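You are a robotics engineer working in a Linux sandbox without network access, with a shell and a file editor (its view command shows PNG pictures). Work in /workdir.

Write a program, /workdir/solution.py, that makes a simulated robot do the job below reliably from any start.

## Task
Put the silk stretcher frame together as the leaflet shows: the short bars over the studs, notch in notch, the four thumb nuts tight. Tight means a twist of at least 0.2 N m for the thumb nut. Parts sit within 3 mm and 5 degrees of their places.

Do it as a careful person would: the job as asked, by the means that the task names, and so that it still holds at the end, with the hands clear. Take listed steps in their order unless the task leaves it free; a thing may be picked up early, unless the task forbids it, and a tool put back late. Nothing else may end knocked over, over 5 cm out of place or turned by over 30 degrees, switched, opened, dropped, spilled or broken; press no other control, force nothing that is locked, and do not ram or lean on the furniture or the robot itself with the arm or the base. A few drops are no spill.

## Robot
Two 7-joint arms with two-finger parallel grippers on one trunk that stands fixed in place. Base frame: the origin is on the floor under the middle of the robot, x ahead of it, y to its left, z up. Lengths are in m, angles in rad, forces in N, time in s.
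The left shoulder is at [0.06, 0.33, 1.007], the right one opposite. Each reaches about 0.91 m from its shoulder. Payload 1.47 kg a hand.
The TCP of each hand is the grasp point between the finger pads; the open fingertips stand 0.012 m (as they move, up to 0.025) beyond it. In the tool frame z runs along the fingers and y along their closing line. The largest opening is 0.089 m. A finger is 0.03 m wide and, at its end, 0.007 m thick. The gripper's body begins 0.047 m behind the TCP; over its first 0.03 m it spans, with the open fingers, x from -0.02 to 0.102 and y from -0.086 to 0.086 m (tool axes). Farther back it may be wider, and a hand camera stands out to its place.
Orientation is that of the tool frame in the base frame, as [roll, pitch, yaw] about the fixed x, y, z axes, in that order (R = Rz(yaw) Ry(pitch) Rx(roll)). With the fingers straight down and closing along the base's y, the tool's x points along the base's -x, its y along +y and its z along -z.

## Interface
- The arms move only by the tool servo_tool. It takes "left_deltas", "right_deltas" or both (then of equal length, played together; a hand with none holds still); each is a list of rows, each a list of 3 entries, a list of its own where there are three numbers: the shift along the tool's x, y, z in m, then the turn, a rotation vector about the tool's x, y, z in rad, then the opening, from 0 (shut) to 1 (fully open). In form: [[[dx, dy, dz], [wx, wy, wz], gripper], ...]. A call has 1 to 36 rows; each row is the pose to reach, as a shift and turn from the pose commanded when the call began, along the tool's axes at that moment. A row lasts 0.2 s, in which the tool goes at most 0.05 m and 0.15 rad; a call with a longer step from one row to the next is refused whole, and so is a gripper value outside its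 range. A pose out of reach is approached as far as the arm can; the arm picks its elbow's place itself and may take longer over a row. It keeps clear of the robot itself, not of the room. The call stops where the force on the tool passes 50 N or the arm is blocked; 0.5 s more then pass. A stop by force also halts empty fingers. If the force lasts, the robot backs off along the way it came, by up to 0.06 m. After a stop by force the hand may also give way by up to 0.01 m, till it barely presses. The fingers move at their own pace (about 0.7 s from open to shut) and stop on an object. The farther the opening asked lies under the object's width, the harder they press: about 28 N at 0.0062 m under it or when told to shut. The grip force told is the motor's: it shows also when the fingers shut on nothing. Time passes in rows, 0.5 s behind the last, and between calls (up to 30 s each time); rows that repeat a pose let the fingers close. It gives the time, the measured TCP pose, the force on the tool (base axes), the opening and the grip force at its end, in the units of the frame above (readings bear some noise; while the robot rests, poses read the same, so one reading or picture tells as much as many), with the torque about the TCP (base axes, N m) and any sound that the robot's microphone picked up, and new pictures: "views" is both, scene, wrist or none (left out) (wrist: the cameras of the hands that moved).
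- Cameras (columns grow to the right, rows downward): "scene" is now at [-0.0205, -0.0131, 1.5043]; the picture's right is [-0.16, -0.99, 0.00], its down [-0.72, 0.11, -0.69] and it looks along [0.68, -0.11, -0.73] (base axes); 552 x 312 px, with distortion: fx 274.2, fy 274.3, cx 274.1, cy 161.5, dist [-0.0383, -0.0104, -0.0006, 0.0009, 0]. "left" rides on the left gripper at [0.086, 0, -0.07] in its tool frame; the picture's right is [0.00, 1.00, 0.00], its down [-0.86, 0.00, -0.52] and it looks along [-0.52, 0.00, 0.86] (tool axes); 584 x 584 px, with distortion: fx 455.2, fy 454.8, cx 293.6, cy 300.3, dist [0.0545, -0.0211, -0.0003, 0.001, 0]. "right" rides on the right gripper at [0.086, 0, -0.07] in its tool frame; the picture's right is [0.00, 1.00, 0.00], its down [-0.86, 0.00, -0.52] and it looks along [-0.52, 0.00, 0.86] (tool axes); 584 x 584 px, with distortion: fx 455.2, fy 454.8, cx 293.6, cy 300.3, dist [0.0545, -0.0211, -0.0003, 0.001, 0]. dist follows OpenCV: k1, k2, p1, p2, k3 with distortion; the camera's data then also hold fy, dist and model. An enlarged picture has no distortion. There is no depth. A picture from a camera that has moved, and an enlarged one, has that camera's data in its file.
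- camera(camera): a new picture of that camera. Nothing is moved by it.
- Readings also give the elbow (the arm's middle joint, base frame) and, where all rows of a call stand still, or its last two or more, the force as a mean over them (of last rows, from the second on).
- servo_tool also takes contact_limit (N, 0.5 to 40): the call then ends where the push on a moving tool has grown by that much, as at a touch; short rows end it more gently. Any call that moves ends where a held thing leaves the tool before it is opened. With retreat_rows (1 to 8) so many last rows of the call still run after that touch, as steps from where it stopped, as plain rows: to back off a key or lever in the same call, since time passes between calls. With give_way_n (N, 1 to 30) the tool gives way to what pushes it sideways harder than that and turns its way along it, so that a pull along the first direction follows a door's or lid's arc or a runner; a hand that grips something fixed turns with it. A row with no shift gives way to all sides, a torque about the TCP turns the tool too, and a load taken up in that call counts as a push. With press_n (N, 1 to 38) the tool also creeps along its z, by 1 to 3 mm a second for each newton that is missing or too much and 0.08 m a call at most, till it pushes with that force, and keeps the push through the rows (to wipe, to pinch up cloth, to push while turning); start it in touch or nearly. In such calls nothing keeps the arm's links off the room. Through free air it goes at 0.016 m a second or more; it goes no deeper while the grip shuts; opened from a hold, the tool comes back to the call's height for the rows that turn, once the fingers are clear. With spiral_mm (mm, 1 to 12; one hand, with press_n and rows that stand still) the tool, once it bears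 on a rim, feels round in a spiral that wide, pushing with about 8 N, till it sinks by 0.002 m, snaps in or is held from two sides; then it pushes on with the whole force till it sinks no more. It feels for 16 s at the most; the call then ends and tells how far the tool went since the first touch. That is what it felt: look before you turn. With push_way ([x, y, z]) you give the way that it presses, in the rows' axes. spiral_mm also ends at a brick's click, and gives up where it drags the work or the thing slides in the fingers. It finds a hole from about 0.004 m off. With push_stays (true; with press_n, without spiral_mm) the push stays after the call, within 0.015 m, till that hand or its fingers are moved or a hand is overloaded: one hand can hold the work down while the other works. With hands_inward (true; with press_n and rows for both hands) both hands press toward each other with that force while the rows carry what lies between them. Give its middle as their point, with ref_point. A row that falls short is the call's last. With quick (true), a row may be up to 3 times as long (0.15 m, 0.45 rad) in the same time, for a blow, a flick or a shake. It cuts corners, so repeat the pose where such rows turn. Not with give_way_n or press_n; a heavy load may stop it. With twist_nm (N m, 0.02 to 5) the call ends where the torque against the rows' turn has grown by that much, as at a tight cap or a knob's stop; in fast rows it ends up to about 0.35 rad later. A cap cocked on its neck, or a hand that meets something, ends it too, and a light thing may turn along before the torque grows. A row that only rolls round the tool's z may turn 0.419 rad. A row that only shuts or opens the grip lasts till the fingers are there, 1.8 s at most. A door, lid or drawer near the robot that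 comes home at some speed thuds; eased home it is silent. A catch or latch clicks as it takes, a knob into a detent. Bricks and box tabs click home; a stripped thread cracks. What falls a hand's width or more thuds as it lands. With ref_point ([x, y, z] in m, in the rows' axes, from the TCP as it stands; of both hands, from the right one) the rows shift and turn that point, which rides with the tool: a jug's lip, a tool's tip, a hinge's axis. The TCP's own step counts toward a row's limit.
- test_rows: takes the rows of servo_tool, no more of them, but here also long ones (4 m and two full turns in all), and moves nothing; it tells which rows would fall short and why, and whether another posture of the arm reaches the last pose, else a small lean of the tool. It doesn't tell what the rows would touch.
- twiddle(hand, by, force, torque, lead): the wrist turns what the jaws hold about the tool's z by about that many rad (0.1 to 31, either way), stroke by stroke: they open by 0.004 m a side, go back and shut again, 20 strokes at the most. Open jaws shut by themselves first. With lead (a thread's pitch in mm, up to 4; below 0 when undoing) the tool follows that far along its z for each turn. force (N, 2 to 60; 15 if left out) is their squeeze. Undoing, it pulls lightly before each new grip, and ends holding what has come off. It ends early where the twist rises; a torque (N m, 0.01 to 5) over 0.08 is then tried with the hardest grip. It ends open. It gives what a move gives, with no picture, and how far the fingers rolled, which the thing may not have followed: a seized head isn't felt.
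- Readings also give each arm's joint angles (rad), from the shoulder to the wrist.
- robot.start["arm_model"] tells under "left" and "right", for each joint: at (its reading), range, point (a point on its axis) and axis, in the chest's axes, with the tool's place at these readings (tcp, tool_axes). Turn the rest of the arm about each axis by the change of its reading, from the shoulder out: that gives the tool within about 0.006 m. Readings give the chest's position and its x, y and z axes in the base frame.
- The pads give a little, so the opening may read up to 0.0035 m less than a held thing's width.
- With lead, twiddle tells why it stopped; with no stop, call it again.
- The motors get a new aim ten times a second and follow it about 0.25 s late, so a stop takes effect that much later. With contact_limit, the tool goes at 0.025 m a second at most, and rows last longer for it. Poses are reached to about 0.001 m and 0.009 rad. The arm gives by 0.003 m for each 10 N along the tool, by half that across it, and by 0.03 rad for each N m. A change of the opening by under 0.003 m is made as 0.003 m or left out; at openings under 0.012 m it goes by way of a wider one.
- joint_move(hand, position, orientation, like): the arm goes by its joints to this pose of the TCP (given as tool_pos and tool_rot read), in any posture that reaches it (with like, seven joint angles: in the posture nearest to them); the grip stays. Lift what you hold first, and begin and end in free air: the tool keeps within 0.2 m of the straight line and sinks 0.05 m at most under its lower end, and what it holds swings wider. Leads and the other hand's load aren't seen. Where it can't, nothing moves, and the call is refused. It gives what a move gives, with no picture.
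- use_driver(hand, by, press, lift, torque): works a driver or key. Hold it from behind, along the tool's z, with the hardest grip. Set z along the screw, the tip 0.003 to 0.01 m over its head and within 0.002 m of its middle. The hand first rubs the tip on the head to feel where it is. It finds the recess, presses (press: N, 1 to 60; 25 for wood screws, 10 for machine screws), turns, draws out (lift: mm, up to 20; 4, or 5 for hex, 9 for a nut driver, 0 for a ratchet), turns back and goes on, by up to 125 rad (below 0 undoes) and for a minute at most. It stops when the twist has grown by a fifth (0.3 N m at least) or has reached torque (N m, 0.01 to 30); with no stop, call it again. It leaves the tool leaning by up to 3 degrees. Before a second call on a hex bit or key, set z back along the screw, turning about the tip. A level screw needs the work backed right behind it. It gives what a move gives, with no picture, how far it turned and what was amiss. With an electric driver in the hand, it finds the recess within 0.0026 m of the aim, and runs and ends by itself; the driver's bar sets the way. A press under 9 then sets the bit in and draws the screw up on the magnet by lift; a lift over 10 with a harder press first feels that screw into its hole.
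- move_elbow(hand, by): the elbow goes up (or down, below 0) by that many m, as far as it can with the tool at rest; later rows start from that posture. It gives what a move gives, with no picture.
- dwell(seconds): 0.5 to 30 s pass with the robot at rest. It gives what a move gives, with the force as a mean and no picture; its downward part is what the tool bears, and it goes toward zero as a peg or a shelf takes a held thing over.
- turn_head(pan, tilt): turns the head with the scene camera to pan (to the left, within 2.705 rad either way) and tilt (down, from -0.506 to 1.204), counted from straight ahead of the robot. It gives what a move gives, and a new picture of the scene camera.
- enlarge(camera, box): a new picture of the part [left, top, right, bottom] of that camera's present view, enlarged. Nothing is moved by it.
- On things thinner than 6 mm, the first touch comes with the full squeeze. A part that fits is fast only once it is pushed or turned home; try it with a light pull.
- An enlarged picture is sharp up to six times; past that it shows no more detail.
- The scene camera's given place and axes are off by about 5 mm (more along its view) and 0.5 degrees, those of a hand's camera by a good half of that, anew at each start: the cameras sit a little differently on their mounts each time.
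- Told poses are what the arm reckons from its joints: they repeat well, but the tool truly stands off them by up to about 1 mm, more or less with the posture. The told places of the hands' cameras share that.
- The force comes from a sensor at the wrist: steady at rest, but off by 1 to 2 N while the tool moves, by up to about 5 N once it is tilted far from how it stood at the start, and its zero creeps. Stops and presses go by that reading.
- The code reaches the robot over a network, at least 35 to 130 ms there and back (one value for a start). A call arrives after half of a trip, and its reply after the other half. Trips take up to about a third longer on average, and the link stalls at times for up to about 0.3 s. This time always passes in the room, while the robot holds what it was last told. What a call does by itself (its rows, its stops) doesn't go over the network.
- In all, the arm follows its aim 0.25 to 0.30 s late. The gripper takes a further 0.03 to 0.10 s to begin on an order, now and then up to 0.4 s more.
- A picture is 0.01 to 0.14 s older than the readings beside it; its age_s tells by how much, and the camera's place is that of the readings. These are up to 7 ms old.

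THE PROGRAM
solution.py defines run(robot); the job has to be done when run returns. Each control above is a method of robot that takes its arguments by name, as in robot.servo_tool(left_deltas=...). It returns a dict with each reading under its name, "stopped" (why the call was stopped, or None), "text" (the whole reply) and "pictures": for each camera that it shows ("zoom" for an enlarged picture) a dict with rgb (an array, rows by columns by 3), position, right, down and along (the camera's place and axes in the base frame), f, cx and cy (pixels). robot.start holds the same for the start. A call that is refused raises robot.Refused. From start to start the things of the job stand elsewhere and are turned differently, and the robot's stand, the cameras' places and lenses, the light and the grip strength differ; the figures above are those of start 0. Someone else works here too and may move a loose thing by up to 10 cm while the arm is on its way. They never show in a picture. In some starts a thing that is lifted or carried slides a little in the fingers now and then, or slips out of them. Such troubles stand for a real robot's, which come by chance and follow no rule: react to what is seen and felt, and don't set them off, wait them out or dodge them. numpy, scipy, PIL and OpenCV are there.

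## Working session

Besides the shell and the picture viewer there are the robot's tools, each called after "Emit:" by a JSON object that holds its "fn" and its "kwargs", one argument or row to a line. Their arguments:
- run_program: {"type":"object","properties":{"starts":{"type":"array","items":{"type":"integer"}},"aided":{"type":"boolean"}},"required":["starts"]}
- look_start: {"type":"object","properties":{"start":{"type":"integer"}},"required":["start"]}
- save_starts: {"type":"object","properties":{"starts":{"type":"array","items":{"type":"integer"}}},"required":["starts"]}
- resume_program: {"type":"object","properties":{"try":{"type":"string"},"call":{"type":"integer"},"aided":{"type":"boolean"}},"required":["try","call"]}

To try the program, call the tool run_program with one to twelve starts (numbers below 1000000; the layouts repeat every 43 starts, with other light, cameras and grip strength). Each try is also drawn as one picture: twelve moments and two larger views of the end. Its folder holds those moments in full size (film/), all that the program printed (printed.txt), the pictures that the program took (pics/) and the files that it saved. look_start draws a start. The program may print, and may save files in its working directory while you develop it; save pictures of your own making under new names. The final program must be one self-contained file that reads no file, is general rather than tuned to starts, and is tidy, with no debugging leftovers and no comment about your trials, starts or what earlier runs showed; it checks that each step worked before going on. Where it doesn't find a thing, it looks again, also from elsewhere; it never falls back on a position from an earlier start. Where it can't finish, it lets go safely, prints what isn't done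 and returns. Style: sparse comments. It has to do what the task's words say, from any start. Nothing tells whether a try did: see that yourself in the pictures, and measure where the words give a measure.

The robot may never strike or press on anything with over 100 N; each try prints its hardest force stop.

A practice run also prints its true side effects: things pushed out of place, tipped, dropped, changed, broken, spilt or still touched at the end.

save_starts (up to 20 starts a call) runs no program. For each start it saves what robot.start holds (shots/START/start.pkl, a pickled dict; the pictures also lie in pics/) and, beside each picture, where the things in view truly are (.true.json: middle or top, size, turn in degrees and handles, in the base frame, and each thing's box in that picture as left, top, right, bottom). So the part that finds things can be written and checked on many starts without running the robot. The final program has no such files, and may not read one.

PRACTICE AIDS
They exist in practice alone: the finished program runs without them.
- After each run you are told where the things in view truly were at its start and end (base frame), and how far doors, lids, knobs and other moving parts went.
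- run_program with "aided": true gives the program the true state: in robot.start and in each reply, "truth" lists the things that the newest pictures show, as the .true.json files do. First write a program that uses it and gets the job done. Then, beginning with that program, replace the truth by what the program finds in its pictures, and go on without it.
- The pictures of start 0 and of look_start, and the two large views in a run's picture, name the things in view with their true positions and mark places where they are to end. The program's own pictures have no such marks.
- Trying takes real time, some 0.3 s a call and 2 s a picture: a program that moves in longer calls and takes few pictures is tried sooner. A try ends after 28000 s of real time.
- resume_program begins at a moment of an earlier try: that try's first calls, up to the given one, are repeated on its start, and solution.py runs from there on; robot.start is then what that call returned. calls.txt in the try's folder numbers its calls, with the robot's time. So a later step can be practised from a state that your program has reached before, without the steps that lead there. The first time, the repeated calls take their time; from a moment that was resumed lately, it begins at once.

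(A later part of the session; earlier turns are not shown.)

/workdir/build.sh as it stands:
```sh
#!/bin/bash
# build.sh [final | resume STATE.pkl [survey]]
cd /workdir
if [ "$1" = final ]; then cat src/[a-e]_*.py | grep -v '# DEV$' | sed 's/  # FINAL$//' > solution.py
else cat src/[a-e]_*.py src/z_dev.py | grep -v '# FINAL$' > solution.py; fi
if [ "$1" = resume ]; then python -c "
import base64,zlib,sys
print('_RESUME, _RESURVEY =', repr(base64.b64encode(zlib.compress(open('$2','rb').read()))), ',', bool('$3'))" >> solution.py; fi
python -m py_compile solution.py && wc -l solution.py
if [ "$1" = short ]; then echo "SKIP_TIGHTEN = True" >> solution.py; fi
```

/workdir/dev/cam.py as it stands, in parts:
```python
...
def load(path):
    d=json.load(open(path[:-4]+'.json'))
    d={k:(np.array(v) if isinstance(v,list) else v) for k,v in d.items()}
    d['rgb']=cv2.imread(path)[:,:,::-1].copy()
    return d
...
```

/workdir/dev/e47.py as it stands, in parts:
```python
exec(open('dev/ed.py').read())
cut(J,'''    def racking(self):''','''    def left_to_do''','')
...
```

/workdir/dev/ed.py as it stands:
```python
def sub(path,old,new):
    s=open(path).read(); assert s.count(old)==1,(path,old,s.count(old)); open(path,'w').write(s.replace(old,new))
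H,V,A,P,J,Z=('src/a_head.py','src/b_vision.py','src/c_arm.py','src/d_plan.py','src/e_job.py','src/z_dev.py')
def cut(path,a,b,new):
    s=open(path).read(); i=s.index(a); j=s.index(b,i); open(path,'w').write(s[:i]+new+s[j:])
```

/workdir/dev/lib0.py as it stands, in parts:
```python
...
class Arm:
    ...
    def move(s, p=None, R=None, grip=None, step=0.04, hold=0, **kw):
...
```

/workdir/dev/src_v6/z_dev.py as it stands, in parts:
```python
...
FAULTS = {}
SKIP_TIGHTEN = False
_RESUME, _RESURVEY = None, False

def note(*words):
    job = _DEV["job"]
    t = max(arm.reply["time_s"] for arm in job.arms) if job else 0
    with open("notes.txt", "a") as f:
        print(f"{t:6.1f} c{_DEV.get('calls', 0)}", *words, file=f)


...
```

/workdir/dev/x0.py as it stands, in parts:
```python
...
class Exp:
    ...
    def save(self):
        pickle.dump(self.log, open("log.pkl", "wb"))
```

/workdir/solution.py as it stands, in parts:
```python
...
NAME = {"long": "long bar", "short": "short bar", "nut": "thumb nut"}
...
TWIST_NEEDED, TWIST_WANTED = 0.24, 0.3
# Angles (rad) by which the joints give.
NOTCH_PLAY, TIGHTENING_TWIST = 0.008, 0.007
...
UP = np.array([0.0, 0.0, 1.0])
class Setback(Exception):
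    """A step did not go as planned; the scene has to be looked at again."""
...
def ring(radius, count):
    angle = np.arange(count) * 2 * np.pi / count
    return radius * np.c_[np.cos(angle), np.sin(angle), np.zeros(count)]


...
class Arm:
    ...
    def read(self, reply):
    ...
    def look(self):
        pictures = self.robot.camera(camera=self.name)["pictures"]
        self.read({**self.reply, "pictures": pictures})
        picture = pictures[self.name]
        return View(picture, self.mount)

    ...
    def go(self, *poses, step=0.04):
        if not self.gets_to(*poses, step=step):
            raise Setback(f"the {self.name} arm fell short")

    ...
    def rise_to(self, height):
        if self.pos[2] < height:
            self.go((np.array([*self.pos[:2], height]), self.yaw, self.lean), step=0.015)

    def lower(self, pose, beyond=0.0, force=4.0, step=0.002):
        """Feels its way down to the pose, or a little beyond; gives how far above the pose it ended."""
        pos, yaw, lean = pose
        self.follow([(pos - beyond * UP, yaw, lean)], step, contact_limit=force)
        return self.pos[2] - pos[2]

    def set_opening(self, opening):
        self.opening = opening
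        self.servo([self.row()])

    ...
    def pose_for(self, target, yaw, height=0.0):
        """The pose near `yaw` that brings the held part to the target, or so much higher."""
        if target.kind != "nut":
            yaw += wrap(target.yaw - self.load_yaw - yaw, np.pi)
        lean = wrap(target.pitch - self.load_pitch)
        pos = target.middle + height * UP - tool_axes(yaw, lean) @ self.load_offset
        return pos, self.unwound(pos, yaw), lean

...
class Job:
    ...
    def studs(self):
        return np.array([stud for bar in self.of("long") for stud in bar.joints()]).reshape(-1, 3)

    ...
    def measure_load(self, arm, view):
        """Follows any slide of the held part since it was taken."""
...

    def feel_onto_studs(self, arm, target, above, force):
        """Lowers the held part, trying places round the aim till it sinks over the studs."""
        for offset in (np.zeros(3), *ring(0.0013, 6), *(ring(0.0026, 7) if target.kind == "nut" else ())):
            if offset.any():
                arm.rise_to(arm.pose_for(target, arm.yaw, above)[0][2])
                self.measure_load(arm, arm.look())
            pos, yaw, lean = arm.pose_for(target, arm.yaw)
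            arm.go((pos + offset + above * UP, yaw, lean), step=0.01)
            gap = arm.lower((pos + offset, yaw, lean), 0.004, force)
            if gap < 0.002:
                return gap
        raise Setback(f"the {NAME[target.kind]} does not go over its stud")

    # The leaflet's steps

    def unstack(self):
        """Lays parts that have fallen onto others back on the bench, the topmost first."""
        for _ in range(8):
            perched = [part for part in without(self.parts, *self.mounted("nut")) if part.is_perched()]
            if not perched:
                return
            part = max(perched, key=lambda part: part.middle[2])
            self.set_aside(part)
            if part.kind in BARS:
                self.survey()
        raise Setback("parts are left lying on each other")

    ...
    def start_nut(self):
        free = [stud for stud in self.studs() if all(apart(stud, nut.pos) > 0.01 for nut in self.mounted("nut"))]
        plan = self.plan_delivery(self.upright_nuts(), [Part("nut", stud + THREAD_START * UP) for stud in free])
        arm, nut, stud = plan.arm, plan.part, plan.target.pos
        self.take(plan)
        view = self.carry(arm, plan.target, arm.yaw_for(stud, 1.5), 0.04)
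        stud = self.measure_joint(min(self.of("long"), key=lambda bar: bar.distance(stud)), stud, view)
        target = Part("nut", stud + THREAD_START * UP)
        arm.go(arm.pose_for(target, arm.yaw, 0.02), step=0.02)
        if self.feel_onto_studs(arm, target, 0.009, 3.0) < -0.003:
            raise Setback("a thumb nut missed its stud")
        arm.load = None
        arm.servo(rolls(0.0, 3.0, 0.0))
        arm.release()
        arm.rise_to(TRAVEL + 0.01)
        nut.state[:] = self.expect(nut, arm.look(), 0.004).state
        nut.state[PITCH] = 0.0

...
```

```bash
cd /workdir && python - <<'EOF'
exec(open('dev/ed.py').read())
cut(J, "    def feel_onto_studs(", "    # The leaflet's steps", '''    def feel_onto_studs(self, arm, target, above, force):
        """Lowers the held part, trying places round the aim till it sinks over the studs."""
        arm.go(arm.pose_for(target, arm.yaw, above), step=0.01)
        weight = arm.weigh()
        for offset in (np.zeros(3), *ring(0.0013, 6), *(ring(0.0026, 7) if target.kind == "nut" else ())):
            pos, yaw, lean = arm.pose_for(target, arm.yaw)
            if offset.any():
                arm.go((pos + offset + above * UP, yaw, lean), step=0.01)
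            gap = arm.press((pos + offset, yaw, lean), force)
            note("feel", target.kind, offset[:2] * 1e3, (arm.load.pos - target.pos) * 1e3, arm.reply[arm.name + "_force"])  # DEV
            gap = 0.003 if FORCE_PULL and not offset.any() else gap  # DEV
            if -0.003 < gap < 0.002:
                return
            arm.rise_to(pos[2] + above)
            note("pull", target.kind, f"{weight:.2f} {arm.weigh() - weight:.2f}")  # DEV
            if arm.weigh() > weight + FRAME_PULL:
                # The frame comes up with the part, so that has caught after all.
                arm.press((pos + offset, yaw, lean), force)
                note("back", (arm.load.pos - target.pos) * 1e3, arm.reply[arm.name + "_force"])  # DEV
                return
            if gap < 0:
                break
            self.measure_load(arm, arm.look())
        raise Setback(f"the {NAME[target.kind]} does not go over its stud")

''')
sub(J, '''        arm.go(arm.pose_for(target, arm.yaw, 0.02), step=0.02)
        if self.feel_onto_studs(arm, target, 0.009, 3.0) < -0.003:
            raise Setback("a thumb nut missed its stud")
''', '''        arm.go(arm.pose_for(target, arm.yaw, 0.02), step=0.02)
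        self.feel_onto_studs(arm, target, 0.009, 3.0)
''')
sub(A, '''    def set_opening(self, opening):''', '''    def press(self, pose, force):
        """Like lower, but tries again: a brush against a stud or the pull of its thread also ends a move."""
        for _ in range(3):
            gap = self.lower(pose, 0.004, force)
            note("press", f"{gap * 1e3:.2f}", self.reply[self.name + "_force"])  # DEV
            if gap < 0.001:
                break
        return gap

    def weigh(self):
        """The downward pull on the tool at rest."""
        return -self.robot.dwell(seconds=1.0)[f"{self.name}_force"][2]

    def set_opening(self, opening):''')
sub(H, '''# Angles (rad) by which''', '''# The least pull (N) that shows a corner of the frame hanging on the hand.
FRAME_PULL = 1.0
# Angles (rad) by which''')
sub(Z, "SKIP_TIGHTEN = False\n", "SKIP_TIGHTEN = FORCE_PULL = False\n")
EOF
./build.sh short && echo "FORCE_PULL = True" >> solution.py && tail -3 solution.py
```

```text
1974 solution.py
        raise SystemExit("too many setbacks")
SKIP_TIGHTEN = True
FORCE_PULL = True
```

Emit:
{"fn": "run_program", "kwargs": {
  "starts": [2036,2026,2030,2031]
}}

```text
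start 2036: the program ran to its end; ended at 556 s after 306 calls; force stops 0; side effects: none; picture: runs/042_start2036/film.png
truly, at the start (base frame, m): long frame bar middle [0.673, -0.054, 0.914], turned -83.0 degrees; long frame bar middle [0.565, -0.062, 0.914], turned -92.0 degrees; short frame bar middle [0.565, 0.157, 0.909], turned -3.0 degrees; short frame bar middle [0.494, -0.181, 0.909], turned -90.0 degrees; thumb nut middle [0.679, 0.269, 0.907], turned 113.0 degrees; thumb nut middle [0.525, -0.319, 0.907], turned 141.0 degrees; thumb nut middle [0.702, 0.212, 0.907], turned -93.0 degrees; thumb nut middle [0.603, -0.29, 0.907], turned -76.0 degrees
truly, at the end (base frame, m): long frame bar middle [0.639, -0.04, 0.914], turned -89.0 degrees; long frame bar middle [0.51, -0.041, 0.914], turned -89.0 degrees; short frame bar middle [0.573, 0.074, 0.909], turned 0.0 degrees; short frame bar middle [0.576, -0.156, 0.909], turned -180.0 degrees; thumb nut middle [0.638, 0.075, 0.931], turned 94.0 degrees; thumb nut middle [0.641, -0.155, 0.931], turned 74.0 degrees; thumb nut middle [0.511, -0.156, 0.931], turned -67.0 degrees; thumb nut middle [0.508, 0.074, 0.931], turned -112.0 degrees
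Setback: the long bar slipped out of the fingers.
Setback: the long bar slipped out of the fingers.
The frame is together and its four thumb nuts are tight.

start 2026: the program ran to its end; ended at 453 s after 261 calls; force stops 0; side effects: none; picture: runs/042_start2026/film.png
truly, at the start (base frame, m): long frame bar middle [0.535, -0.172, 0.914], turned -81.0 degrees; long frame bar middle [0.427, -0.199, 0.914], turned 91.0 degrees; short frame bar middle [0.517, 0.016, 0.909], turned 5.0 degrees; short frame bar middle [0.475, -0.406, 0.909], turned -9.0 degrees; thumb nut middle [0.579, 0.111, 0.907], turned 99.0 degrees; thumb nut middle [0.542, -0.475, 0.907], turned -107.0 degrees; thumb nut middle [0.478, 0.105, 0.907], turned 112.0 degrees; thumb nut middle [0.45, -0.475, 0.907], turned -8.0 degrees
truly, at the end (base frame, m): long frame bar middle [0.538, -0.179, 0.914], turned -90.0 degrees; long frame bar middle [0.408, -0.177, 0.914], turned 90.0 degrees; short frame bar middle [0.473, -0.063, 0.909], turned -1.0 degrees; short frame bar middle [0.473, -0.293, 0.909], turned -1.0 degrees; thumb nut middle [0.408, -0.062, 0.931], turned 114.0 degrees; thumb nut middle [0.538, -0.294, 0.931], turned -176.0 degrees; thumb nut middle [0.538, -0.064, 0.931], turned 33.0 degrees; thumb nut middle [0.408, -0.292, 0.931], turned -57.0 degrees
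Setback: the short bar slipped out of the fingers.
Setback: a thumb nut is not where it should be.
The frame is together and its four thumb nuts are tight.

start 2030: the program ran to its end; ended at 389 s after 222 calls; force stops 0; side effects: none; picture: runs/042_start2030/film.png
truly, at the start (base frame, m): long frame bar middle [0.513, -0.107, 0.914], turned -87.0 degrees; long frame bar middle [0.331, -0.112, 0.914], turned 91.0 degrees; short frame bar middle [0.425, 0.104, 0.909], turned 6.0 degrees; short frame bar middle [0.484, -0.361, 0.909], turned 172.0 degrees; thumb nut middle [0.454, -0.156, 0.907], turned 157.0 degrees; thumb nut middle [0.455, -0.42, 0.907], turned 82.0 degrees; thumb nut middle [0.407, -0.034, 0.907], turned -139.0 degrees; thumb nut middle [0.456, -0.293, 0.907], turned -98.0 degrees; frame leaflet middle [0.699, -0.2, 1.02], turned -90.0 degrees
truly, at the end (base frame, m): long frame bar middle [0.488, 0.151, 0.914], turned -90.0 degrees; long frame bar middle [0.358, 0.149, 0.914], turned 90.0 degrees; short frame bar middle [0.423, 0.265, 0.909], turned 1.0 degrees; short frame bar middle [0.422, 0.035, 0.909], turned -179.0 degrees; thumb nut middle [0.488, 0.266, 0.931], turned 107.0 degrees; thumb nut middle [0.487, 0.036, 0.931], turned 55.0 degrees; thumb nut middle [0.358, 0.264, 0.931], turned 167.0 degrees; thumb nut middle [0.357, 0.034, 0.931], turned -134.0 degrees
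The frame is together and its four thumb nuts are tight.

start 2031: the program ran to its end; ended at 488 s after 285 calls; force stops 0; side effects: none; picture: runs/042_start2031/film.png
truly, at the start (base frame, m): long frame bar middle [0.522, -0.13, 0.914], turned -94.0 degrees; long frame bar middle [0.411, -0.148, 0.914], turned -88.0 degrees; short frame bar middle [0.448, 0.076, 0.909], turned -8.0 degrees; short frame bar middle [0.436, -0.345, 0.909], turned 8.0 degrees; thumb nut middle [0.455, 0.139, 0.907], turned 101.0 degrees; thumb nut middle [0.462, -0.038, 0.907], turned -75.0 degrees; thumb nut middle [0.342, 0.175, 0.907], turned 131.0 degrees; thumb nut middle [0.632, -0.41, 0.907], turned 180.0 degrees; frame leaflet middle [0.699, -0.2, 1.02], turned -90.0 degrees
truly, at the end (base frame, m): long frame bar middle [0.357, -0.118, 0.914], turned -90.0 degrees; long frame bar middle [0.486, -0.118, 0.914], turned -90.0 degrees; short frame bar middle [0.422, -0.003, 0.909], turned 0.0 degrees; short frame bar middle [0.421, -0.233, 0.909], turned 0.0 degrees; thumb nut middle [0.487, -0.003, 0.931], turned 6.0 degrees; thumb nut middle [0.358, -0.003, 0.931], turned -158.0 degrees; thumb nut middle [0.485, -0.233, 0.931], turned -5.0 degrees; thumb nut middle [0.356, -0.233, 0.931], turned -113.0 degrees
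Setback: something is in the way of the long bar.
The frame is together and its four thumb nuts are tight.
```

```bash
cd /workdir && grep -h " press \| pull \| back \|SETBACK" runs/042_*/notes.txt | cut -c1-110 | awk '{$1=""; print}' | paste -sd'|' | fold -w 4000
```

```text
 c72 SETBACK the short bar slipped out of the fingers| c108 press -0.01 [-2.3, -0.1, 6.1]| c110 pull short 0.70 0.10| c114 press -0.11 [0.0, 0.3, 0.1]| c134 press -0.09 [-0.2, -0.1, 0.4]| c136 pull short 0.50 0.00| c140 press -0.20 [-1.9, 1.3, 5.2]| c157 press -0.07 [0.5, 0.2, 0.3]| c159 pull nut 0.70 1.10| c163 press 0.22 [0.3, 0.0, -0.1]| c183 press 1.46 [-0.1, 0.6, -2.1]| c184 press 0.26 [0.3, 0.0, -0.3]| c186 pull nut 0.60 1.20| c188 press 0.56 [0.4, 0.2, 0.0]| c188 back [ 0.19 -0.31 0.56] [0.4, 0.2, 0.0]| c208 press 0.83 [-0.5, -0.3, 0.7]| c210 pull nut -0.00 1.70| c212 press 1.03 [0.2, -1.1, 0.2]| c213 press 1.03 [-0.5, -0.4, 0.5]| c214 press 0.93 [-0.3, -0.2, 0.7]| c214 back [ 0.36 -0.19 0.93] [-0.3, -0.2, 0.7]| c220 SETBACK a thumb nut is not where it should be| c250 press 0.18 [-0.3, 0.5, 0.8]| c252 pull nut 0.10 1.80| c254 press 0.28 [0.2, 0.7, 0.5]| c254 back [ 0. -0.28 0.28] [0.2, 0.7, 0.5]| c97 press 0.10 [0.3, -2.1, 5.2]| c99 pull short 0.60 0.10| c103 press -0.20 [0.0, 0.1, -0.2]| c121 press 0.20 [0.3, 0.2, -0.5]| c123 pull short 0.70 0.10| c127 press 7.51 [0.3, 0.2, -0.6]| c128 press -0.09 [0.0, 0.7, 5.6]| c145 press 1.87 [0.5, 0.1, -1.7]| c146 press 0.37 [0.4, 0.3, 0.0]| c148 pull nut 0.40 1.70| c150 press 0.37 [0.6, 0.3, 0.1]| c150 back [ 0.38 -0. 0.37] [0.6, 0.3, 0.1]| c167 press 0.85 [0.2, 0.4, 0.6]| c169 pull nut 0.60 1.40| c171 press 0.95 [0.2, 0.1, 0.4]| c171 back [ 0.32 -0.06 0.95] [0.2, 0.1, 0.4]| c189 press 0.78 [0.7, 0.4, 0.2]| c191 pull nut 0.40 1.50| c193 press 1.08 [0.5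, 0.3, -0.3]| c194 press 0.98 [0.4, 0.3, 0.1]| c194 back [0.01 0.16 0.98] [0.4, 0.3, 0.1]| c211 press 0.13 [0.3, 0.3, 0.2]| c213 pull nut 0.50 1.60| c215 press 0.43 [0.5, 0.6, 0.0]| c215 back [0.05 0.21 0.43] [0.5, 0.6, 0.0]| c71 SETBACK something is in the way of the long bar| c148 press 0.00 [-0.5, -0.1, 0.4]| c150 pull short 0.40 0.10| c154 press 17.43 [-0.8, 0.0, 0.1]| c155 press 0.13 [-2.1, 0.0, 6.3]| c173 press 0.10 [-0.2, -0.6, -0.1]| c175 pull short 0.80 0.20| c179 press 17.79 [-0.5, 0.0, -0.7]| c180 press 17.59 [-0.4, -0.6, -0.6]| c181 press 17.49 [-0.4, -0.5, -0.4]| c183 pull short 0.80 0.30| c187 press -0.12 [-0.4, -0.6, 0.1]| c206 press 0.26 [0.1, 0.3, 0.1]| c208 pull nut 0.30 1.50| c210 press 0.46 [-0.1, -0.3, 0.3]| c210 back [0.54 0.62 0.46] [-0.1, -0.3, 0.3]| c228 press 0.34 [-0.2, -0.8, 0.0]| c230 pull nut 1.10 1.50| c232 press 0.44 [-0.5, -0.1, 0.0]| c232 back [ 0.39 -0.34 0.44] [-0.5, -0.1, 0.0]| c249 press 0.65 [-0.5, -0.5, -0.4]| c251 pull nut 1.00 1.40| c253 press 0.65 [-0.1, -0.5, -0.4]| c253 back [0.53 0.01 0.65] [-0.1, -0.5, -0.4]| c273 press 1.38 [-0.2, 0.1, -1.7]| c274 press 0.18 [-0.3, 0.6, -0.3]| c276 pull nut 0.50 1.40| c278 press 0.08 [0.2, 0.1, 0.0]| c278 back [-0.1 0.11 0.08] [0.2, 0.1, 0.0]| c79 SETBACK the long bar slipped out of the fingers| c106 SETBACK the long bar slipped out of the fingers| c160 press -0.00 [0.4, -0.1, 5.3]| c162 pull short 0.40 0.50| c166 press 17.70 [0.3, -0.4, -0.5]| c167 press 17.70 [0.1, -0.5, -0.8]| c168 press 0.10 [-0.5, 0.7, 5.3]| c202 press 7.91 [0.1, -0.7, -0.6]| c203 press 0.21 [-0.2, -0.8, 0.8]| c205 pull short 0.70 0.00| c209 press -0.41 [0.0, -0.5, 0.1]| c226 press 0.39 [0.1, -0.6, 0.5]| c228 pull nut 0.30 1.50| c230 press 0.19 [-0.7, -0.8, 0.4]| c230 back [0.42 0.01 0.19] [-0.7, -0.8, 0.4]| c250 press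 0.32 [-0.2, 0.1, 0.3]| c252 pull nut 0.40 1.60| c254 press 0.12 [-0.1, 0.7, 0.1]| c254 back [ 0.3 -0.32 0.12] [-0.1, 0.7, 0.1]| c272 press 0.02 [-0.4, -0.4, -0.2]| c274 pull nut 0.50 1.10| c276 press 0.32 [0.1, -0.5, 0.7]| c276 back [-0.08 0.28 0.32] [0.1, -0.5, 0.7]| c295 press 0.31 [-0.1, 0.0, -0.1]| c297 pull nut 0.50 1.50| c299 press 0.51 [-0.1, -0.5, 0.4]| c299 back [-0.38 -0.07 0.51] [-0.1, -0.5, 0.4]
```

```bash
cd /workdir && sed -i 's/^FRAME_PULL = 1.0/FRAME_PULL = 0.8/' src/a_head.py && grep -B9 -A1 "c220 SETBACK" runs/042_start2026/notes.txt | cut -c1-170; echo; grep -B12 -A12 "c71 SETBACK" runs/042_start2031/notes.txt | cut -c1-200
```

```text
 361.3 c213 press 1.03 [-0.5, -0.4, 0.5]
 362.4 c214 press 0.93 [-0.3, -0.2, 0.7]
 362.4 c214 back [ 0.36 -0.19  0.93] [-0.3, -0.2, 0.7]
 367.2 c218 pic v055
 367.2 c218 expect nut [-0.01  0.65  0.    0.    0.    0.  ] 0.75/1.00
 367.2 c218 mark
 367.2 c218 take left nut [477.65 105.03   0.  ] -> [537.5  -61.56  23.5 ] cost 0.0 shift 0 lean 0.0 space 0.113
 371.5 c220 pic v056
 371.5 c220 expect nut [ 5.93 -7.26  0.    0.    0.    0.  ] 0.02/0.00
 371.5 c220 SETBACK a thumb nut is not where it should be
 374.2 c222 mark

 110.8 c60 expect long [ 0.16 -0.89  0.    0.89  0.    0.  ] 1.00/1.00/1.00/1.00/1.00/1.00
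 110.8 c60 pair 78.45
 110.8 c60 take right long [ 411.23 -147.99    0.  ] -> [ 485.66 -120.92    0.  ] cost 0.1 shift 0 lean 0.0 space 0.017
 115.0 c62 pic v022
 115.0 c62 expect long [ 0.1  -0.06  0.   -0.35  0.    0.  ] 1.00/1.00/0.93/-/1.00/-
 119.8 c65 closed right long w 28.0 27.8 [-0.07 -0.28 -0.03] [ 0.78 -0.21 -0.29  2.37 -0.07  0.97 -1.07]
 119.8 c66 pic v023
 119.8 c66 expect long [-0.25 -0.01  0.    3.12  0.    0.  ] 0.85/0.87/-/-/-/-
 123.4 c69 pic v024
 123.4 c69 expect long [-0.1   0.    0.28  0.75 -0.93  0.  ] 0.88/0.84/-/-/-/-
 123.4 c69 expect long [-0.1  -0.    0.01  0.72  0.    0.  ] 0.88/0.83/-/-/-/-
 127.4 c71 put 9.1
 127.4 c71 SETBACK something is in the way of the long bar
 134.4 c75 put -0.2
 137.6 c77 mark
 141.1 c79 pic v025
 143.4 c81 pic v026
 158.4 c85 pic v027
 160.7 c86 twisted left [0.35 0.11 0.25] [ 2.53 -1.13 -0.78  1.76 -0.87  2.16 -1.68] True False
 164.4 c88 untwisted left [0.33 0.11 0.22] [ 0.98 -0.43 -0.22  2.   -0.09  1.56 -2.45]
 165.5 c90 pic v028
 176.1 c93 pic v029
 177.9 c95 pic v030
 177.9 c95 made out long [ 490.64 -135.38   -0.02 1574.16   -5.51  -15.78] 0.01671017532000547 0.9281798245614035
 191.4 c98 pic v031
```

```bash
cd /workdir && grep "survey\|take\|site\|put" runs/042_start2031/notes.txt | head -14 | cut -c1-330; python - <<'EOF'
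from PIL import Image
m = Image.new('RGB', (584*3, 584))
for k, n in enumerate(("v021", "v024", "v026")):
    m.paste(Image.open(f'/workdir/runs/042_start2031/{n}.png').convert('RGB'), (584*k, 0))
m.save('/workdir/dev/m.png')
EOF
grep -h " put " runs/03[2-7]_*/notes.txt | awk '{print int($4+100)-100}' | sort -n | uniq -c
```

```text
  62.2 c31 survey 4 8 l[411, -148, 0, -1536, 0, 0] s[449, 77, 0, -122, 0, 0] s[437, -346, 0, 136, 0, 0] l[522, -130, 0, 1509, 0, 0] n[344, 175, 0, -36, 0, 0] n[456, 140, 0, -82, 0, 0] n[463, -38, 0, -669, 0, 0] n[632, -410, 0, 0, 0, 0]
  62.2 c31 site [ 420. -120.    0.] front 0.290 cost 1.1
  62.2 c31 take right nut [462.54 -37.76   0.  ] -> [400. 150.   0.] cost 0.4 shift 0 lean 0.0 space 0.017
  83.2 c42 put -0.3
  85.8 c44 take right long [ 521.89 -129.91    0.  ] -> [ 355. -120.    0.] cost 0.1 shift 0 lean 0.0 space 0.072
 103.9 c56 put 0.0
 110.8 c60 take right long [ 411.23 -147.99    0.  ] -> [ 485.66 -120.92    0.  ] cost 0.1 shift 0 lean 0.0 space 0.017
 127.4 c71 put 9.1
 134.4 c75 put -0.2
 193.4 c100 survey 4 8 s[436, -346, 0, 135, 0, 0] l[356, -121, 0, 4712, 0, 0] n[344, 176, 0, -36, 0, 0] n[456, 140, 0, -82, 0, 0] n[401, 151, 0, 4193, 0, 0] n[632, -410, 0, 0, 0, 0] l[490, -135, 0, 1574, 0, 0] s[383, 54, 0, -125, 0, 0]
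 193.4 c100 take left short [383.26  53.66   0.  ] -> [445.  75.   0.] cost 1.1 shift -0.025 lean 0.0 space 0.020
 216.5 c113 put -0.2
 226.6 c119 take right long [ 490.5  -135.43    0.  ] -> [ 485.7  -120.98    0.  ] cost 0.1 shift 0 lean 0.0 space 0.096
 243.8 c130 put 0.1
      4 -2
     78 -1
     98 0
      3 1
      1 2
      2 3
      1 4
      3 5
      1 6
```

View /workdir/dev/m.png

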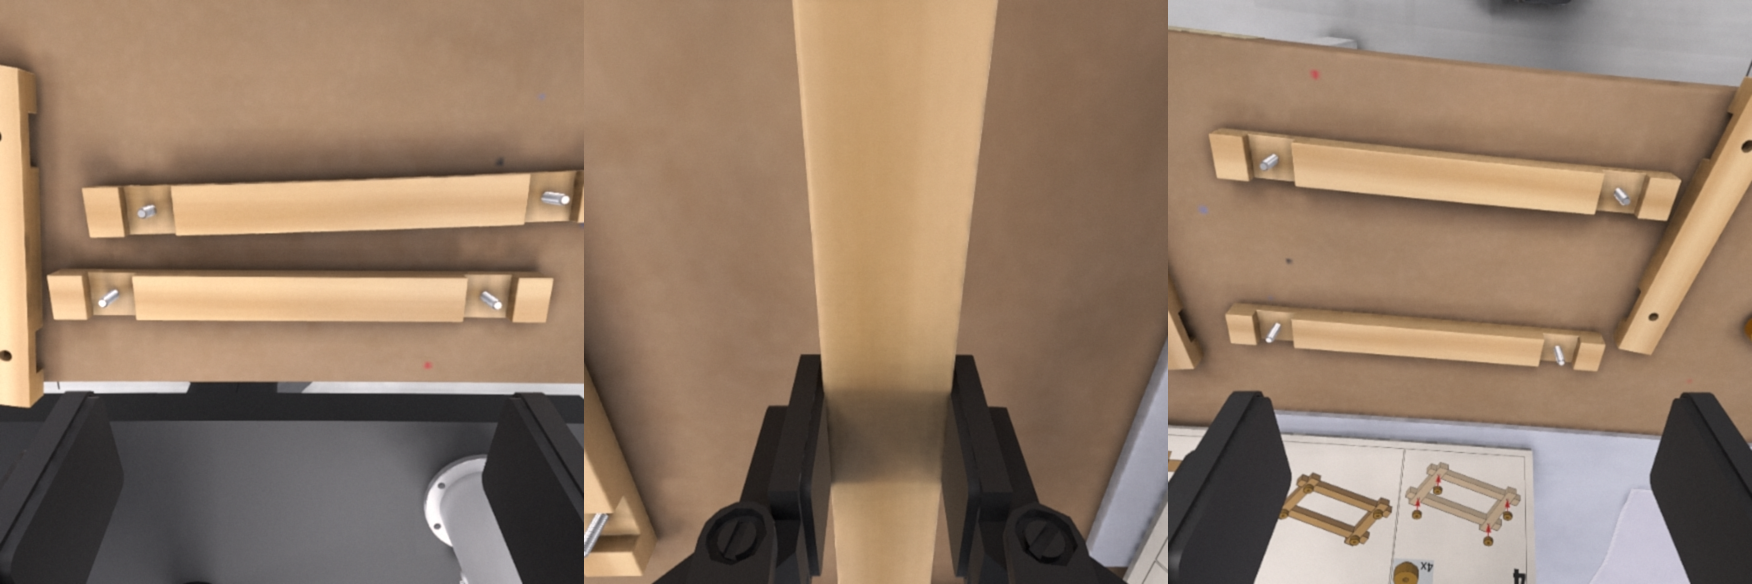

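```bash
cd /workdir && grep -h SETBACK runs/03[3-7]_*/notes.txt | cut -d' ' -f3- | sed 's/^ *c[0-9]* //; s/^.*SETBACK //' | sort | uniq -c | sort -rn; echo; grep -B3 " put [2-9]\." runs/03[3-7]_*/notes.txt | grep -v " pic " | cut -c6-150 | head -30; python - <<'EOF'
import glob, re, numpy as np
W, dz, last, ns, off = {}, [], [], [], []
for f in sorted(glob.glob('runs/03[3-7]_*/notes.txt')):
    lines = open(f).read().splitlines()
    n = 0
    for i, line in enumerate(lines):
        arr = [np.array(x.replace(',', ' ').split(), float) for x in re.findall(r'\[([^\]]*)\]', line)] if (" closed " in line or " twists " in line) else None
        if " closed " in line:
            w = line.split(); W.setdefault(w[4], []).append(float(w[6])); dz.append(arr[0][2])
        if " strokes " in line: n += 1
        if " twists " in line:
            last.append((arr[0].max(), arr[0][-1], len(arr[0])))
            if "expect nut" in lines[i + 2]:
                off.append(np.hypot(*np.array(re.findall(r'\[([^\]]*)\]', lines[i + 2])[0].split(), float)[:2])); ns.append(n); n = 0
q = lambda a: np.round(np.percentile(a, [0, 1, 10, 50, 90, 99, 100]), 2)
for k in W: print('width', k, len(W[k]), q(W[k]))
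print('dz', q(dz)); last = np.array(last)
print('max twist', len(last), q(last[:, 0]), 'steps', q(last[:, 2])); print('below wanted', last[last[:, 0] <= 0.3])
print('stroke calls', q(ns)); print('offset after', q(off))
EOF
```

```text
     30 the thumb nut slipped out of the fingers
     15 the short bar slipped out of the fingers
     12 a long bar is not where it should be
      7 a short bar is not where it should be
      4 a thumb nut is not where it should be
      3 the long bar slipped out of the fingers
      3 the fingers did not close on the thumb nut
      1 a thumb nut has stuck above the bar

033_start61/notes.txt- 531.2 c284 expect nut [ 0.28 -0.43  0.    0.    0.    0.  ] 0.78/1.00
033_start61/notes.txt- 536.1 c287 closed right nut w 24.7 21.0 [-0.26  0.17  0.75] [-0.03  0.55  0.04  1.41 -0.02  1.19 -0.2 ]
033_start61/notes.txt: 547.1 c291 put 6.1

033_start81/notes.txt- 284.7 c152 expect short [ -0.85   0.02  -3.13  -0.5  -14.7    0.  ] 0.87/1.00/-/-/1.00/0.00
033_start81/notes.txt- 284.7 c152 SETBACK a short bar is not where it should be
033_start81/notes.txt: 292.1 c156 put 3.9

037_start67/notes.txt- 706.9 c347 expect nut [1.47 4.11 0.   0.   0.   0.  ] 0.59/0.70
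037_start67/notes.txt- 712.1 c350 closed right nut w 26.0 28.1 [0.3  0.38 0.33] [ 0.16  0.25  0.35  1.84 -0.26  1.22 -0.78]
037_start67/notes.txt: 721.2 c354 put 2.9
width short 213 [27.9 27.9 27.9 28.1 28.1 28.2 28.2]
width long 85 [27.9 27.9 27.9 28.  28.1 28.2 28.2]
width nut 212 [ 0.    2.72 24.8  26.4  26.9  26.9  26.9 ]
dz [-1.28 -0.77 -0.37  0.09  0.58  1.03  1.34]
max twist 153 [0.3  0.3  0.31 0.33 0.39 0.42 0.43] steps [ 1.    1.    5.   15.   27.8  35.48 36.  ]
below wanted [[ 0.3   0.29 36.  ]
 [ 0.3   0.11 36.  ]
 [ 0.3   0.3  18.  ]
 [ 0.3   0.3   5.  ]
 [ 0.3   0.3   6.  ]]
stroke calls [1. 6. 7. 7. 7. 7. 7.]
offset after [0.04 0.05 0.14 0.37 0.73 1.5  2.02]
```

```bash
cd /workdir && ./build.sh && cp -r src dev/src_v7
```

```text
1974 solution.py
```

Emit:
{"fn": "run_program", "kwargs": {
  "starts": [3026,3027,3029,3030,3032,3033,3034,3036,3037,3039,3040,3041]
}}

```text
start 3026: the program ran to its end; ended at 794 s after 348 calls; force stops 0; side effects: none; picture: runs/043_start3026/film.png
truly, at the start (base frame, m): long frame bar middle [0.597, -0.096, 0.914], turned -89.0 degrees; long frame bar middle [0.527, -0.084, 0.914], turned -91.0 degrees; short frame bar middle [0.423, -0.025, 0.909], turned -107.0 degrees; short frame bar middle [0.511, -0.319, 0.909], turned -1.0 degrees; thumb nut middle [0.594, 0.278, 0.907], turned 99.0 degrees; thumb nut middle [0.456, -0.19, 0.907], turned -50.0 degrees; thumb nut middle [0.538, 0.106, 0.907], turned -133.0 degrees; thumb nut middle [0.396, -0.381, 0.907], turned 15.0 degrees; frame leaflet middle [0.749, -0.2, 1.02], turned -90.0 degrees
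truly, at the end (base frame, m): long frame bar middle [0.537, 0.0, 0.914], turned -90.0 degrees; long frame bar middle [0.407, 0.0, 0.914], turned -90.0 degrees; short frame bar middle [0.472, 0.115, 0.909], turned 0.0 degrees; short frame bar middle [0.471, -0.114, 0.909], turned 0.0 degrees; thumb nut middle [0.407, 0.115, 0.925], turned -65.0 degrees; thumb nut middle [0.536, -0.115, 0.925], turned 36.0 degrees; thumb nut middle [0.537, 0.115, 0.925], turned -57.0 degrees; thumb nut middle [0.406, -0.115, 0.925], turned 132.0 degrees
The frame is together and its four thumb nuts are tight.

start 3027: the program ran to its end; ended at 930 s after 426 calls; force stops 0; side effects: none; picture: runs/043_start3027/film.png
truly, at the start (base frame, m): long frame bar middle [0.617, -0.265, 0.914], turned -83.0 degrees; long frame bar middle [0.55, -0.23, 0.914], turned -90.0 degrees; short frame bar middle [0.609, 0.087, 0.909], turned 100.0 degrees; short frame bar middle [0.529, -0.475, 0.909], turned 9.0 degrees; thumb nut middle [0.532, 0.163, 0.907], turned 127.0 degrees; thumb nut middle [0.46, -0.328, 0.907], turned -26.0 degrees; thumb nut middle [0.495, -0.134, 0.907], turned -39.0 degrees; thumb nut middle [0.72, -0.521, 0.907], turned -76.0 degrees
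truly, at the end (base frame, m): long frame bar middle [0.578, -0.012, 0.914], turned -88.0 degrees; long frame bar middle [0.449, -0.015, 0.914], turned -89.0 degrees; short frame bar middle [0.511, 0.101, 0.909], turned -178.0 degrees; short frame bar middle [0.517, -0.128, 0.909], turned 2.0 degrees; thumb nut middle [0.452, -0.13, 0.925], turned 173.0 degrees; thumb nut middle [0.581, -0.127, 0.925], turned 71.0 degrees; thumb nut middle [0.446, 0.1, 0.925], turned 51.0 degrees; thumb nut middle [0.575, 0.103, 0.925], turned -175.0 degrees
Setback: a short bar is not where it should be.
Setback: a thumb nut is not where it should be.
The frame is together and its four thumb nuts are tight.

start 3029: the program ran to its end; ended at 1475 s after 699 calls; force stops 0; side effects: none; picture: runs/043_start3029/film.png
truly, at the start (base frame, m): long frame bar middle [0.69, -0.076, 0.914], turned -92.0 degrees; long frame bar middle [0.595, -0.077, 0.914], turned -85.0 degrees; short frame bar middle [0.579, 0.204, 0.909], turned 93.0 degrees; short frame bar middle [0.582, -0.282, 0.909], turned -11.0 degrees; thumb nut middle [0.479, -0.032, 0.907], turned -85.0 degrees; thumb nut middle [0.531, -0.136, 0.907], turned -152.0 degrees; thumb nut middle [0.657, 0.116, 0.907], turned 122.0 degrees; thumb nut middle [0.692, -0.345, 0.907], turned 0.0 degrees
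truly, at the end (base frame, m): long frame bar middle [0.496, -0.067, 0.914], turned -91.0 degrees; long frame bar middle [0.626, -0.068, 0.914], turned -91.0 degrees; short frame bar middle [0.562, 0.047, 0.909], turned 180.0 degrees; short frame bar middle [0.559, -0.183, 0.909], turned 0.0 degrees; thumb nut middle [0.497, 0.048, 0.925], turned 9.0 degrees; thumb nut middle [0.625, -0.183, 0.925], turned -65.0 degrees; thumb nut middle [0.627, 0.047, 0.925], turned -152.0 degrees; thumb nut middle [0.495, -0.182, 0.925], turned -106.0 degrees
Setback: the short bar slipped out of the fingers.
Setback: the short bar slipped out of the fingers.
Setback: the fingers did not close on the thumb nut.
Setback: the thumb nut slipped out of the fingers.
Setback: the thumb nut slipped out of the fingers.
Setback: the thumb nut slipped out of the fingers.
Setback: the thumb nut slipped out of the fingers.
Setback: the thumb nut slipped out of the fingers.
Setback: something is in the way of the thumb nut.
The frame is together and its four thumb nuts are tight.

start 3030: the program ran to its end; ended at 897 s after 430 calls; force stops 0; side effects: none; picture: runs/043_start3030/film.png
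truly, at the start (base frame, m): long frame bar middle [0.506, -0.039, 0.914], turned -92.0 degrees; long frame bar middle [0.445, -0.063, 0.914], turned -92.0 degrees; short frame bar middle [0.381, 0.247, 0.909], turned -94.0 degrees; short frame bar middle [0.441, -0.266, 0.909], turned 8.0 degrees; thumb nut middle [0.444, 0.134, 0.907], turned 76.0 degrees; thumb nut middle [0.523, -0.361, 0.907], turned -165.0 degrees; thumb nut middle [0.349, -0.017, 0.907], turned 40.0 degrees; thumb nut middle [0.375, -0.193, 0.907], turned -160.0 degrees; frame leaflet middle [0.699, -0.15, 1.02], turned -90.0 degrees
truly, at the end (base frame, m): long frame bar middle [0.484, -0.05, 0.914], turned -90.0 degrees; long frame bar middle [0.354, -0.048, 0.914], turned -90.0 degrees; short frame bar middle [0.418, 0.066, 0.909], turned -1.0 degrees; short frame bar middle [0.419, -0.164, 0.909], turned -1.0 degrees; thumb nut middle [0.354, 0.067, 0.925], turned 150.0 degrees; thumb nut middle [0.484, 0.065, 0.925], turned -37.0 degrees; thumb nut middle [0.484, -0.165, 0.925], turned 97.0 degrees; thumb nut middle [0.354, -0.163, 0.925], turned -86.0 degrees
Setback: the left arm met something on its way.
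The frame is together and its four thumb nuts are tight.

start 3032: the program ran to its end; ended at 813 s after 366 calls; force stops 0; side effects: none; picture: runs/043_start3032/film.png
truly, at the start (base frame, m): long frame bar middle [0.583, -0.212, 0.914], turned -93.0 degrees; long frame bar middle [0.514, -0.207, 0.914], turned -92.0 degrees; short frame bar middle [0.49, -0.025, 0.909], turned 0.0 degrees; short frame bar middle [0.415, -0.447, 0.909], turned -103.0 degrees; thumb nut middle [0.475, 0.089, 0.907], turned 113.0 degrees; thumb nut middle [0.453, -0.24, 0.907], turned 78.0 degrees; thumb nut middle [0.404, -0.165, 0.907], turned 14.0 degrees; thumb nut middle [0.546, -0.414, 0.907], turned 123.0 degrees
truly, at the end (base frame, m): long frame bar middle [0.514, 0.16, 0.914], turned -90.0 degrees; long frame bar middle [0.384, 0.159, 0.914], turned -90.0 degrees; short frame bar middle [0.449, 0.275, 0.909], turned 0.0 degrees; short frame bar middle [0.449, 0.045, 0.909], turned 0.0 degrees; thumb nut middle [0.384, 0.274, 0.925], turned -136.0 degrees; thumb nut middle [0.384, 0.044, 0.925], turned -166.0 degrees; thumb nut middle [0.514, 0.275, 0.925], turned 136.0 degrees; thumb nut middle [0.514, 0.045, 0.925], turned -106.0 degrees
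Setback: a thumb nut is not where it should be.
The frame is together and its four thumb nuts are tight.

start 3033: the program ran to its end; ended at 920 s after 428 calls; force stops 0; side effects: none; picture: runs/043_start3033/film.png
truly, at the start (base frame, m): long frame bar middle [0.588, -0.114, 0.914], turned -94.0 degrees; long frame bar middle [0.472, -0.149, 0.914], turned 77.0 degrees; short frame bar middle [0.459, 0.085, 0.909], turned -10.0 degrees; short frame bar middle [0.499, -0.388, 0.909], turned 2.0 degrees; thumb nut middle [0.6, 0.107, 0.907], turned -30.0 degrees; thumb nut middle [0.363, -0.093, 0.907], turned -55.0 degrees; thumb nut middle [0.592, 0.221, 0.907], turned -135.0 degrees; thumb nut middle [0.654, -0.437, 0.907], turned -105.0 degrees; frame leaflet middle [0.749, -0.2, 1.02], turned -90.0 degrees
truly, at the end (base frame, m): long frame bar middle [0.536, -0.118, 0.914], turned -90.0 degrees; long frame bar middle [0.406, -0.117, 0.914], turned 89.0 degrees; short frame bar middle [0.472, -0.003, 0.909], turned 0.0 degrees; short frame bar middle [0.47, -0.232, 0.909], turned 0.0 degrees; thumb nut middle [0.536, -0.003, 0.925], turned 178.0 degrees; thumb nut middle [0.405, -0.232, 0.925], turned -8.0 degrees; thumb nut middle [0.407, -0.002, 0.925], turned 48.0 degrees; thumb nut middle [0.535, -0.233, 0.925], turned 87.0 degrees
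Setback: a short bar is not where it should be.
The frame is together and its four thumb nuts are tight.

start 3034: the program ran to its end; ended at 928 s after 414 calls; force stops 0; side effects: none; picture: runs/043_start3034/film.png
truly, at the start (base frame, m): long frame bar middle [0.633, -0.213, 0.914], turned -88.0 degrees; long frame bar middle [0.547, -0.247, 0.914], turned -86.0 degrees; short frame bar middle [0.567, 0.029, 0.909], turned 15.0 degrees; short frame bar middle [0.447, -0.237, 0.909], turned -77.0 degrees; thumb nut middle [0.437, -0.054, 0.907], turned -52.0 degrees; thumb nut middle [0.532, -0.493, 0.907], turned -137.0 degrees; thumb nut middle [0.65, 0.1, 0.907], turned 71.0 degrees
truly, at the end (base frame, m): long frame bar middle [0.575, 0.038, 0.914], turned -90.0 degrees; long frame bar middle [0.445, 0.039, 0.914], turned -90.0 degrees; short frame bar middle [0.51, 0.154, 0.909], turned 0.0 degrees; short frame bar middle [0.51, -0.076, 0.909], turned 180.0 degrees; thumb nut middle [0.575, 0.153, 0.925], turned 32.0 degrees; thumb nut middle [0.575, -0.077, 0.925], turned -19.0 degrees; thumb nut middle [0.445, -0.076, 0.925], turned -93.0 degrees; thumb nut middle [0.445, 0.154, 0.925], turned -14.0 degrees
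Setback: the thumb nut slipped out of the fingers.
Setback: the thumb nut slipped out of the fingers.
The frame is together and its four thumb nuts are tight.

start 3036: the program ran to its end; ended at 1249 s after 610 calls; force stops 0; side effects: none; picture: runs/043_start3036/film.png
truly, at the start (base frame, m): long frame bar middle [0.593, -0.059, 0.914], turned 87.0 degrees; long frame bar middle [0.502, 0.031, 0.914], turned -94.0 degrees; short frame bar middle [0.589, 0.249, 0.909], turned -94.0 degrees; short frame bar middle [0.419, -0.075, 0.909], turned 102.0 degrees; thumb nut middle [0.427, 0.196, 0.907], turned 176.0 degrees; thumb nut middle [0.472, -0.283, 0.907], turned -69.0 degrees; thumb nut middle [0.397, 0.112, 0.907], turned 34.0 degrees; thumb nut middle [0.415, -0.335, 0.907], turned 137.0 degrees
truly, at the end (base frame, m): long frame bar middle [0.541, -0.08, 0.914], turned 89.0 degrees; long frame bar middle [0.411, -0.077, 0.914], turned -92.0 degrees; short frame bar middle [0.473, -0.193, 0.909], turned -1.0 degrees; short frame bar middle [0.479, 0.037, 0.909], turned 179.0 degrees; thumb nut middle [0.544, 0.035, 0.925], turned 84.0 degrees; thumb nut middle [0.414, 0.038, 0.925], turned 10.0 degrees; thumb nut middle [0.538, -0.195, 0.925], turned 54.0 degrees; thumb nut middle [0.407, -0.192, 0.925], turned -74.0 degrees
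Setback: the thumb nut slipped out of the fingers.
Setback: the thumb nut slipped out of the fingers.
Setback: a thumb nut is not where it should be.
The frame is together and its four thumb nuts are tight.

start 3037: the program ran to its end; ended at 874 s after 416 calls; force stops 0; side effects: none; picture: runs/043_start3037/film.png
truly, at the start (base frame, m): long frame bar middle [0.696, -0.132, 0.914], turned 94.0 degrees; long frame bar middle [0.54, -0.154, 0.914], turned 106.0 degrees; short frame bar middle [0.502, 0.107, 0.909], turned 120.0 degrees; short frame bar middle [0.59, -0.335, 0.909], turned 0.0 degrees; thumb nut middle [0.64, 0.234, 0.907], turned 131.0 degrees; thumb nut middle [0.491, -0.416, 0.907], turned 14.0 degrees; thumb nut middle [0.685, 0.087, 0.907], turned 55.0 degrees; thumb nut middle [0.683, -0.38, 0.907], turned 101.0 degrees
truly, at the end (base frame, m): long frame bar middle [0.493, -0.088, 0.914], turned 89.0 degrees; long frame bar middle [0.622, -0.089, 0.914], turned 89.0 degrees; short frame bar middle [0.56, 0.026, 0.909], turned 179.0 degrees; short frame bar middle [0.556, -0.204, 0.909], turned 0.0 degrees; thumb nut middle [0.495, 0.027, 0.925], turned -159.0 degrees; thumb nut middle [0.491, -0.203, 0.925], turned 122.0 degrees; thumb nut middle [0.624, 0.026, 0.925], turned -117.0 degrees; thumb nut middle [0.62, -0.204, 0.925], turned -138.0 degrees
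Setback: a short bar is not where it should be.
The frame is together and its four thumb nuts are tight.

start 3039: the program ran to its end; ended at 926 s after 448 calls; force stops 0; side effects: none; picture: runs/043_start3039/film.png
truly, at the start (base frame, m): long frame bar middle [0.552, -0.048, 0.914], turned -98.0 degrees; long frame bar middle [0.479, -0.025, 0.914], turned 91.0 degrees; short frame bar middle [0.518, 0.178, 0.909], turned 5.0 degrees; short frame bar middle [0.398, -0.125, 0.909], turned -74.0 degrees; thumb nut middle [0.41, 0.262, 0.907], turned -33.0 degrees; thumb nut middle [0.479, -0.252, 0.907], turned 1.0 degrees; thumb nut middle [0.585, 0.293, 0.907], turned 163.0 degrees; thumb nut middle [0.589, -0.311, 0.907], turned -166.0 degrees; frame leaflet middle [0.749, -0.1, 1.02], turned -90.0 degrees
truly, at the end (base frame, m): long frame bar middle [0.405, -0.019, 0.914], turned -90.0 degrees; long frame bar middle [0.535, -0.021, 0.914], turned 90.0 degrees; short frame bar middle [0.47, 0.095, 0.909], turned -1.0 degrees; short frame bar middle [0.469, -0.135, 0.909], turned 179.0 degrees; thumb nut middle [0.535, 0.094, 0.925], turned 28.0 degrees; thumb nut middle [0.404, -0.134, 0.925], turned 80.0 degrees; thumb nut middle [0.534, -0.136, 0.925], turned -37.0 degrees; thumb nut middle [0.405, 0.096, 0.925], turned -29.0 degrees
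Setback: a short bar is not where it should be.
The frame is together and its four thumb nuts are tight.

start 3040: the program ran to its end; ended at 1038 s after 494 calls; force stops 0; side effects: none; picture: runs/043_start3040/film.png
truly, at the start (base frame, m): long frame bar middle [0.527, -0.036, 0.914], turned -96.0 degrees; long frame bar middle [0.443, 0.026, 0.914], turned -98.0 degrees; short frame bar middle [0.442, 0.322, 0.909], turned 34.0 degrees; short frame bar middle [0.455, -0.25, 0.909], turned -13.0 degrees; thumb nut middle [0.372, 0.027, 0.907], turned -94.0 degrees; thumb nut middle [0.339, -0.04, 0.907], turned -97.0 degrees; thumb nut middle [0.374, 0.078, 0.907], turned 43.0 degrees; thumb nut middle [0.564, -0.326, 0.907], turned 89.0 degrees; frame leaflet middle [0.699, -0.1, 1.02], turned -90.0 degrees
truly, at the end (base frame, m): long frame bar middle [0.485, -0.161, 0.914], turned -90.0 degrees; long frame bar middle [0.355, -0.16, 0.914], turned -90.0 degrees; short frame bar middle [0.419, -0.275, 0.909], turned 180.0 degrees; short frame bar middle [0.421, -0.045, 0.909], turned 0.0 degrees; thumb nut middle [0.356, -0.045, 0.925], turned -131.0 degrees; thumb nut middle [0.485, -0.276, 0.925], turned -58.0 degrees; thumb nut middle [0.486, -0.046, 0.925], turned 140.0 degrees; thumb nut middle [0.354, -0.275, 0.925], turned 176.0 degrees
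Setback: the thumb nut slipped out of the fingers.
Setback: the thumb nut slipped out of the fingers.
The frame is together and its four thumb nuts are tight.

start 3041: the program ran to its end; ended at 892 s after 406 calls; force stops 0; side effects: none; picture: runs/043_start3041/film.png
truly, at the start (base frame, m): long frame bar middle [0.639, -0.083, 0.914], turned -90.0 degrees; long frame bar middle [0.578, -0.021, 0.914], turned -92.0 degrees; short frame bar middle [0.508, -0.091, 0.909], turned -81.0 degrees; short frame bar middle [0.54, -0.283, 0.909], turned 9.0 degrees; thumb nut middle [0.474, 0.137, 0.907], turned -111.0 degrees; thumb nut middle [0.509, -0.361, 0.907], turned -37.0 degrees; thumb nut middle [0.622, 0.163, 0.907], turned 119.0 degrees; thumb nut middle [0.653, -0.347, 0.907], turned -14.0 degrees
truly, at the end (base frame, m): long frame bar middle [0.582, -0.051, 0.914], turned -90.0 degrees; long frame bar middle [0.452, -0.049, 0.914], turned -90.0 degrees; short frame bar middle [0.517, 0.065, 0.909], turned 0.0 degrees; short frame bar middle [0.518, -0.165, 0.909], turned 0.0 degrees; thumb nut middle [0.453, -0.164, 0.925], turned -71.0 degrees; thumb nut middle [0.583, -0.166, 0.925], turned 56.0 degrees; thumb nut middle [0.581, 0.064, 0.925], turned -129.0 degrees; thumb nut middle [0.451, 0.066, 0.925], turned 122.0 degrees
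The frame is together and its four thumb nuts are tight.
```

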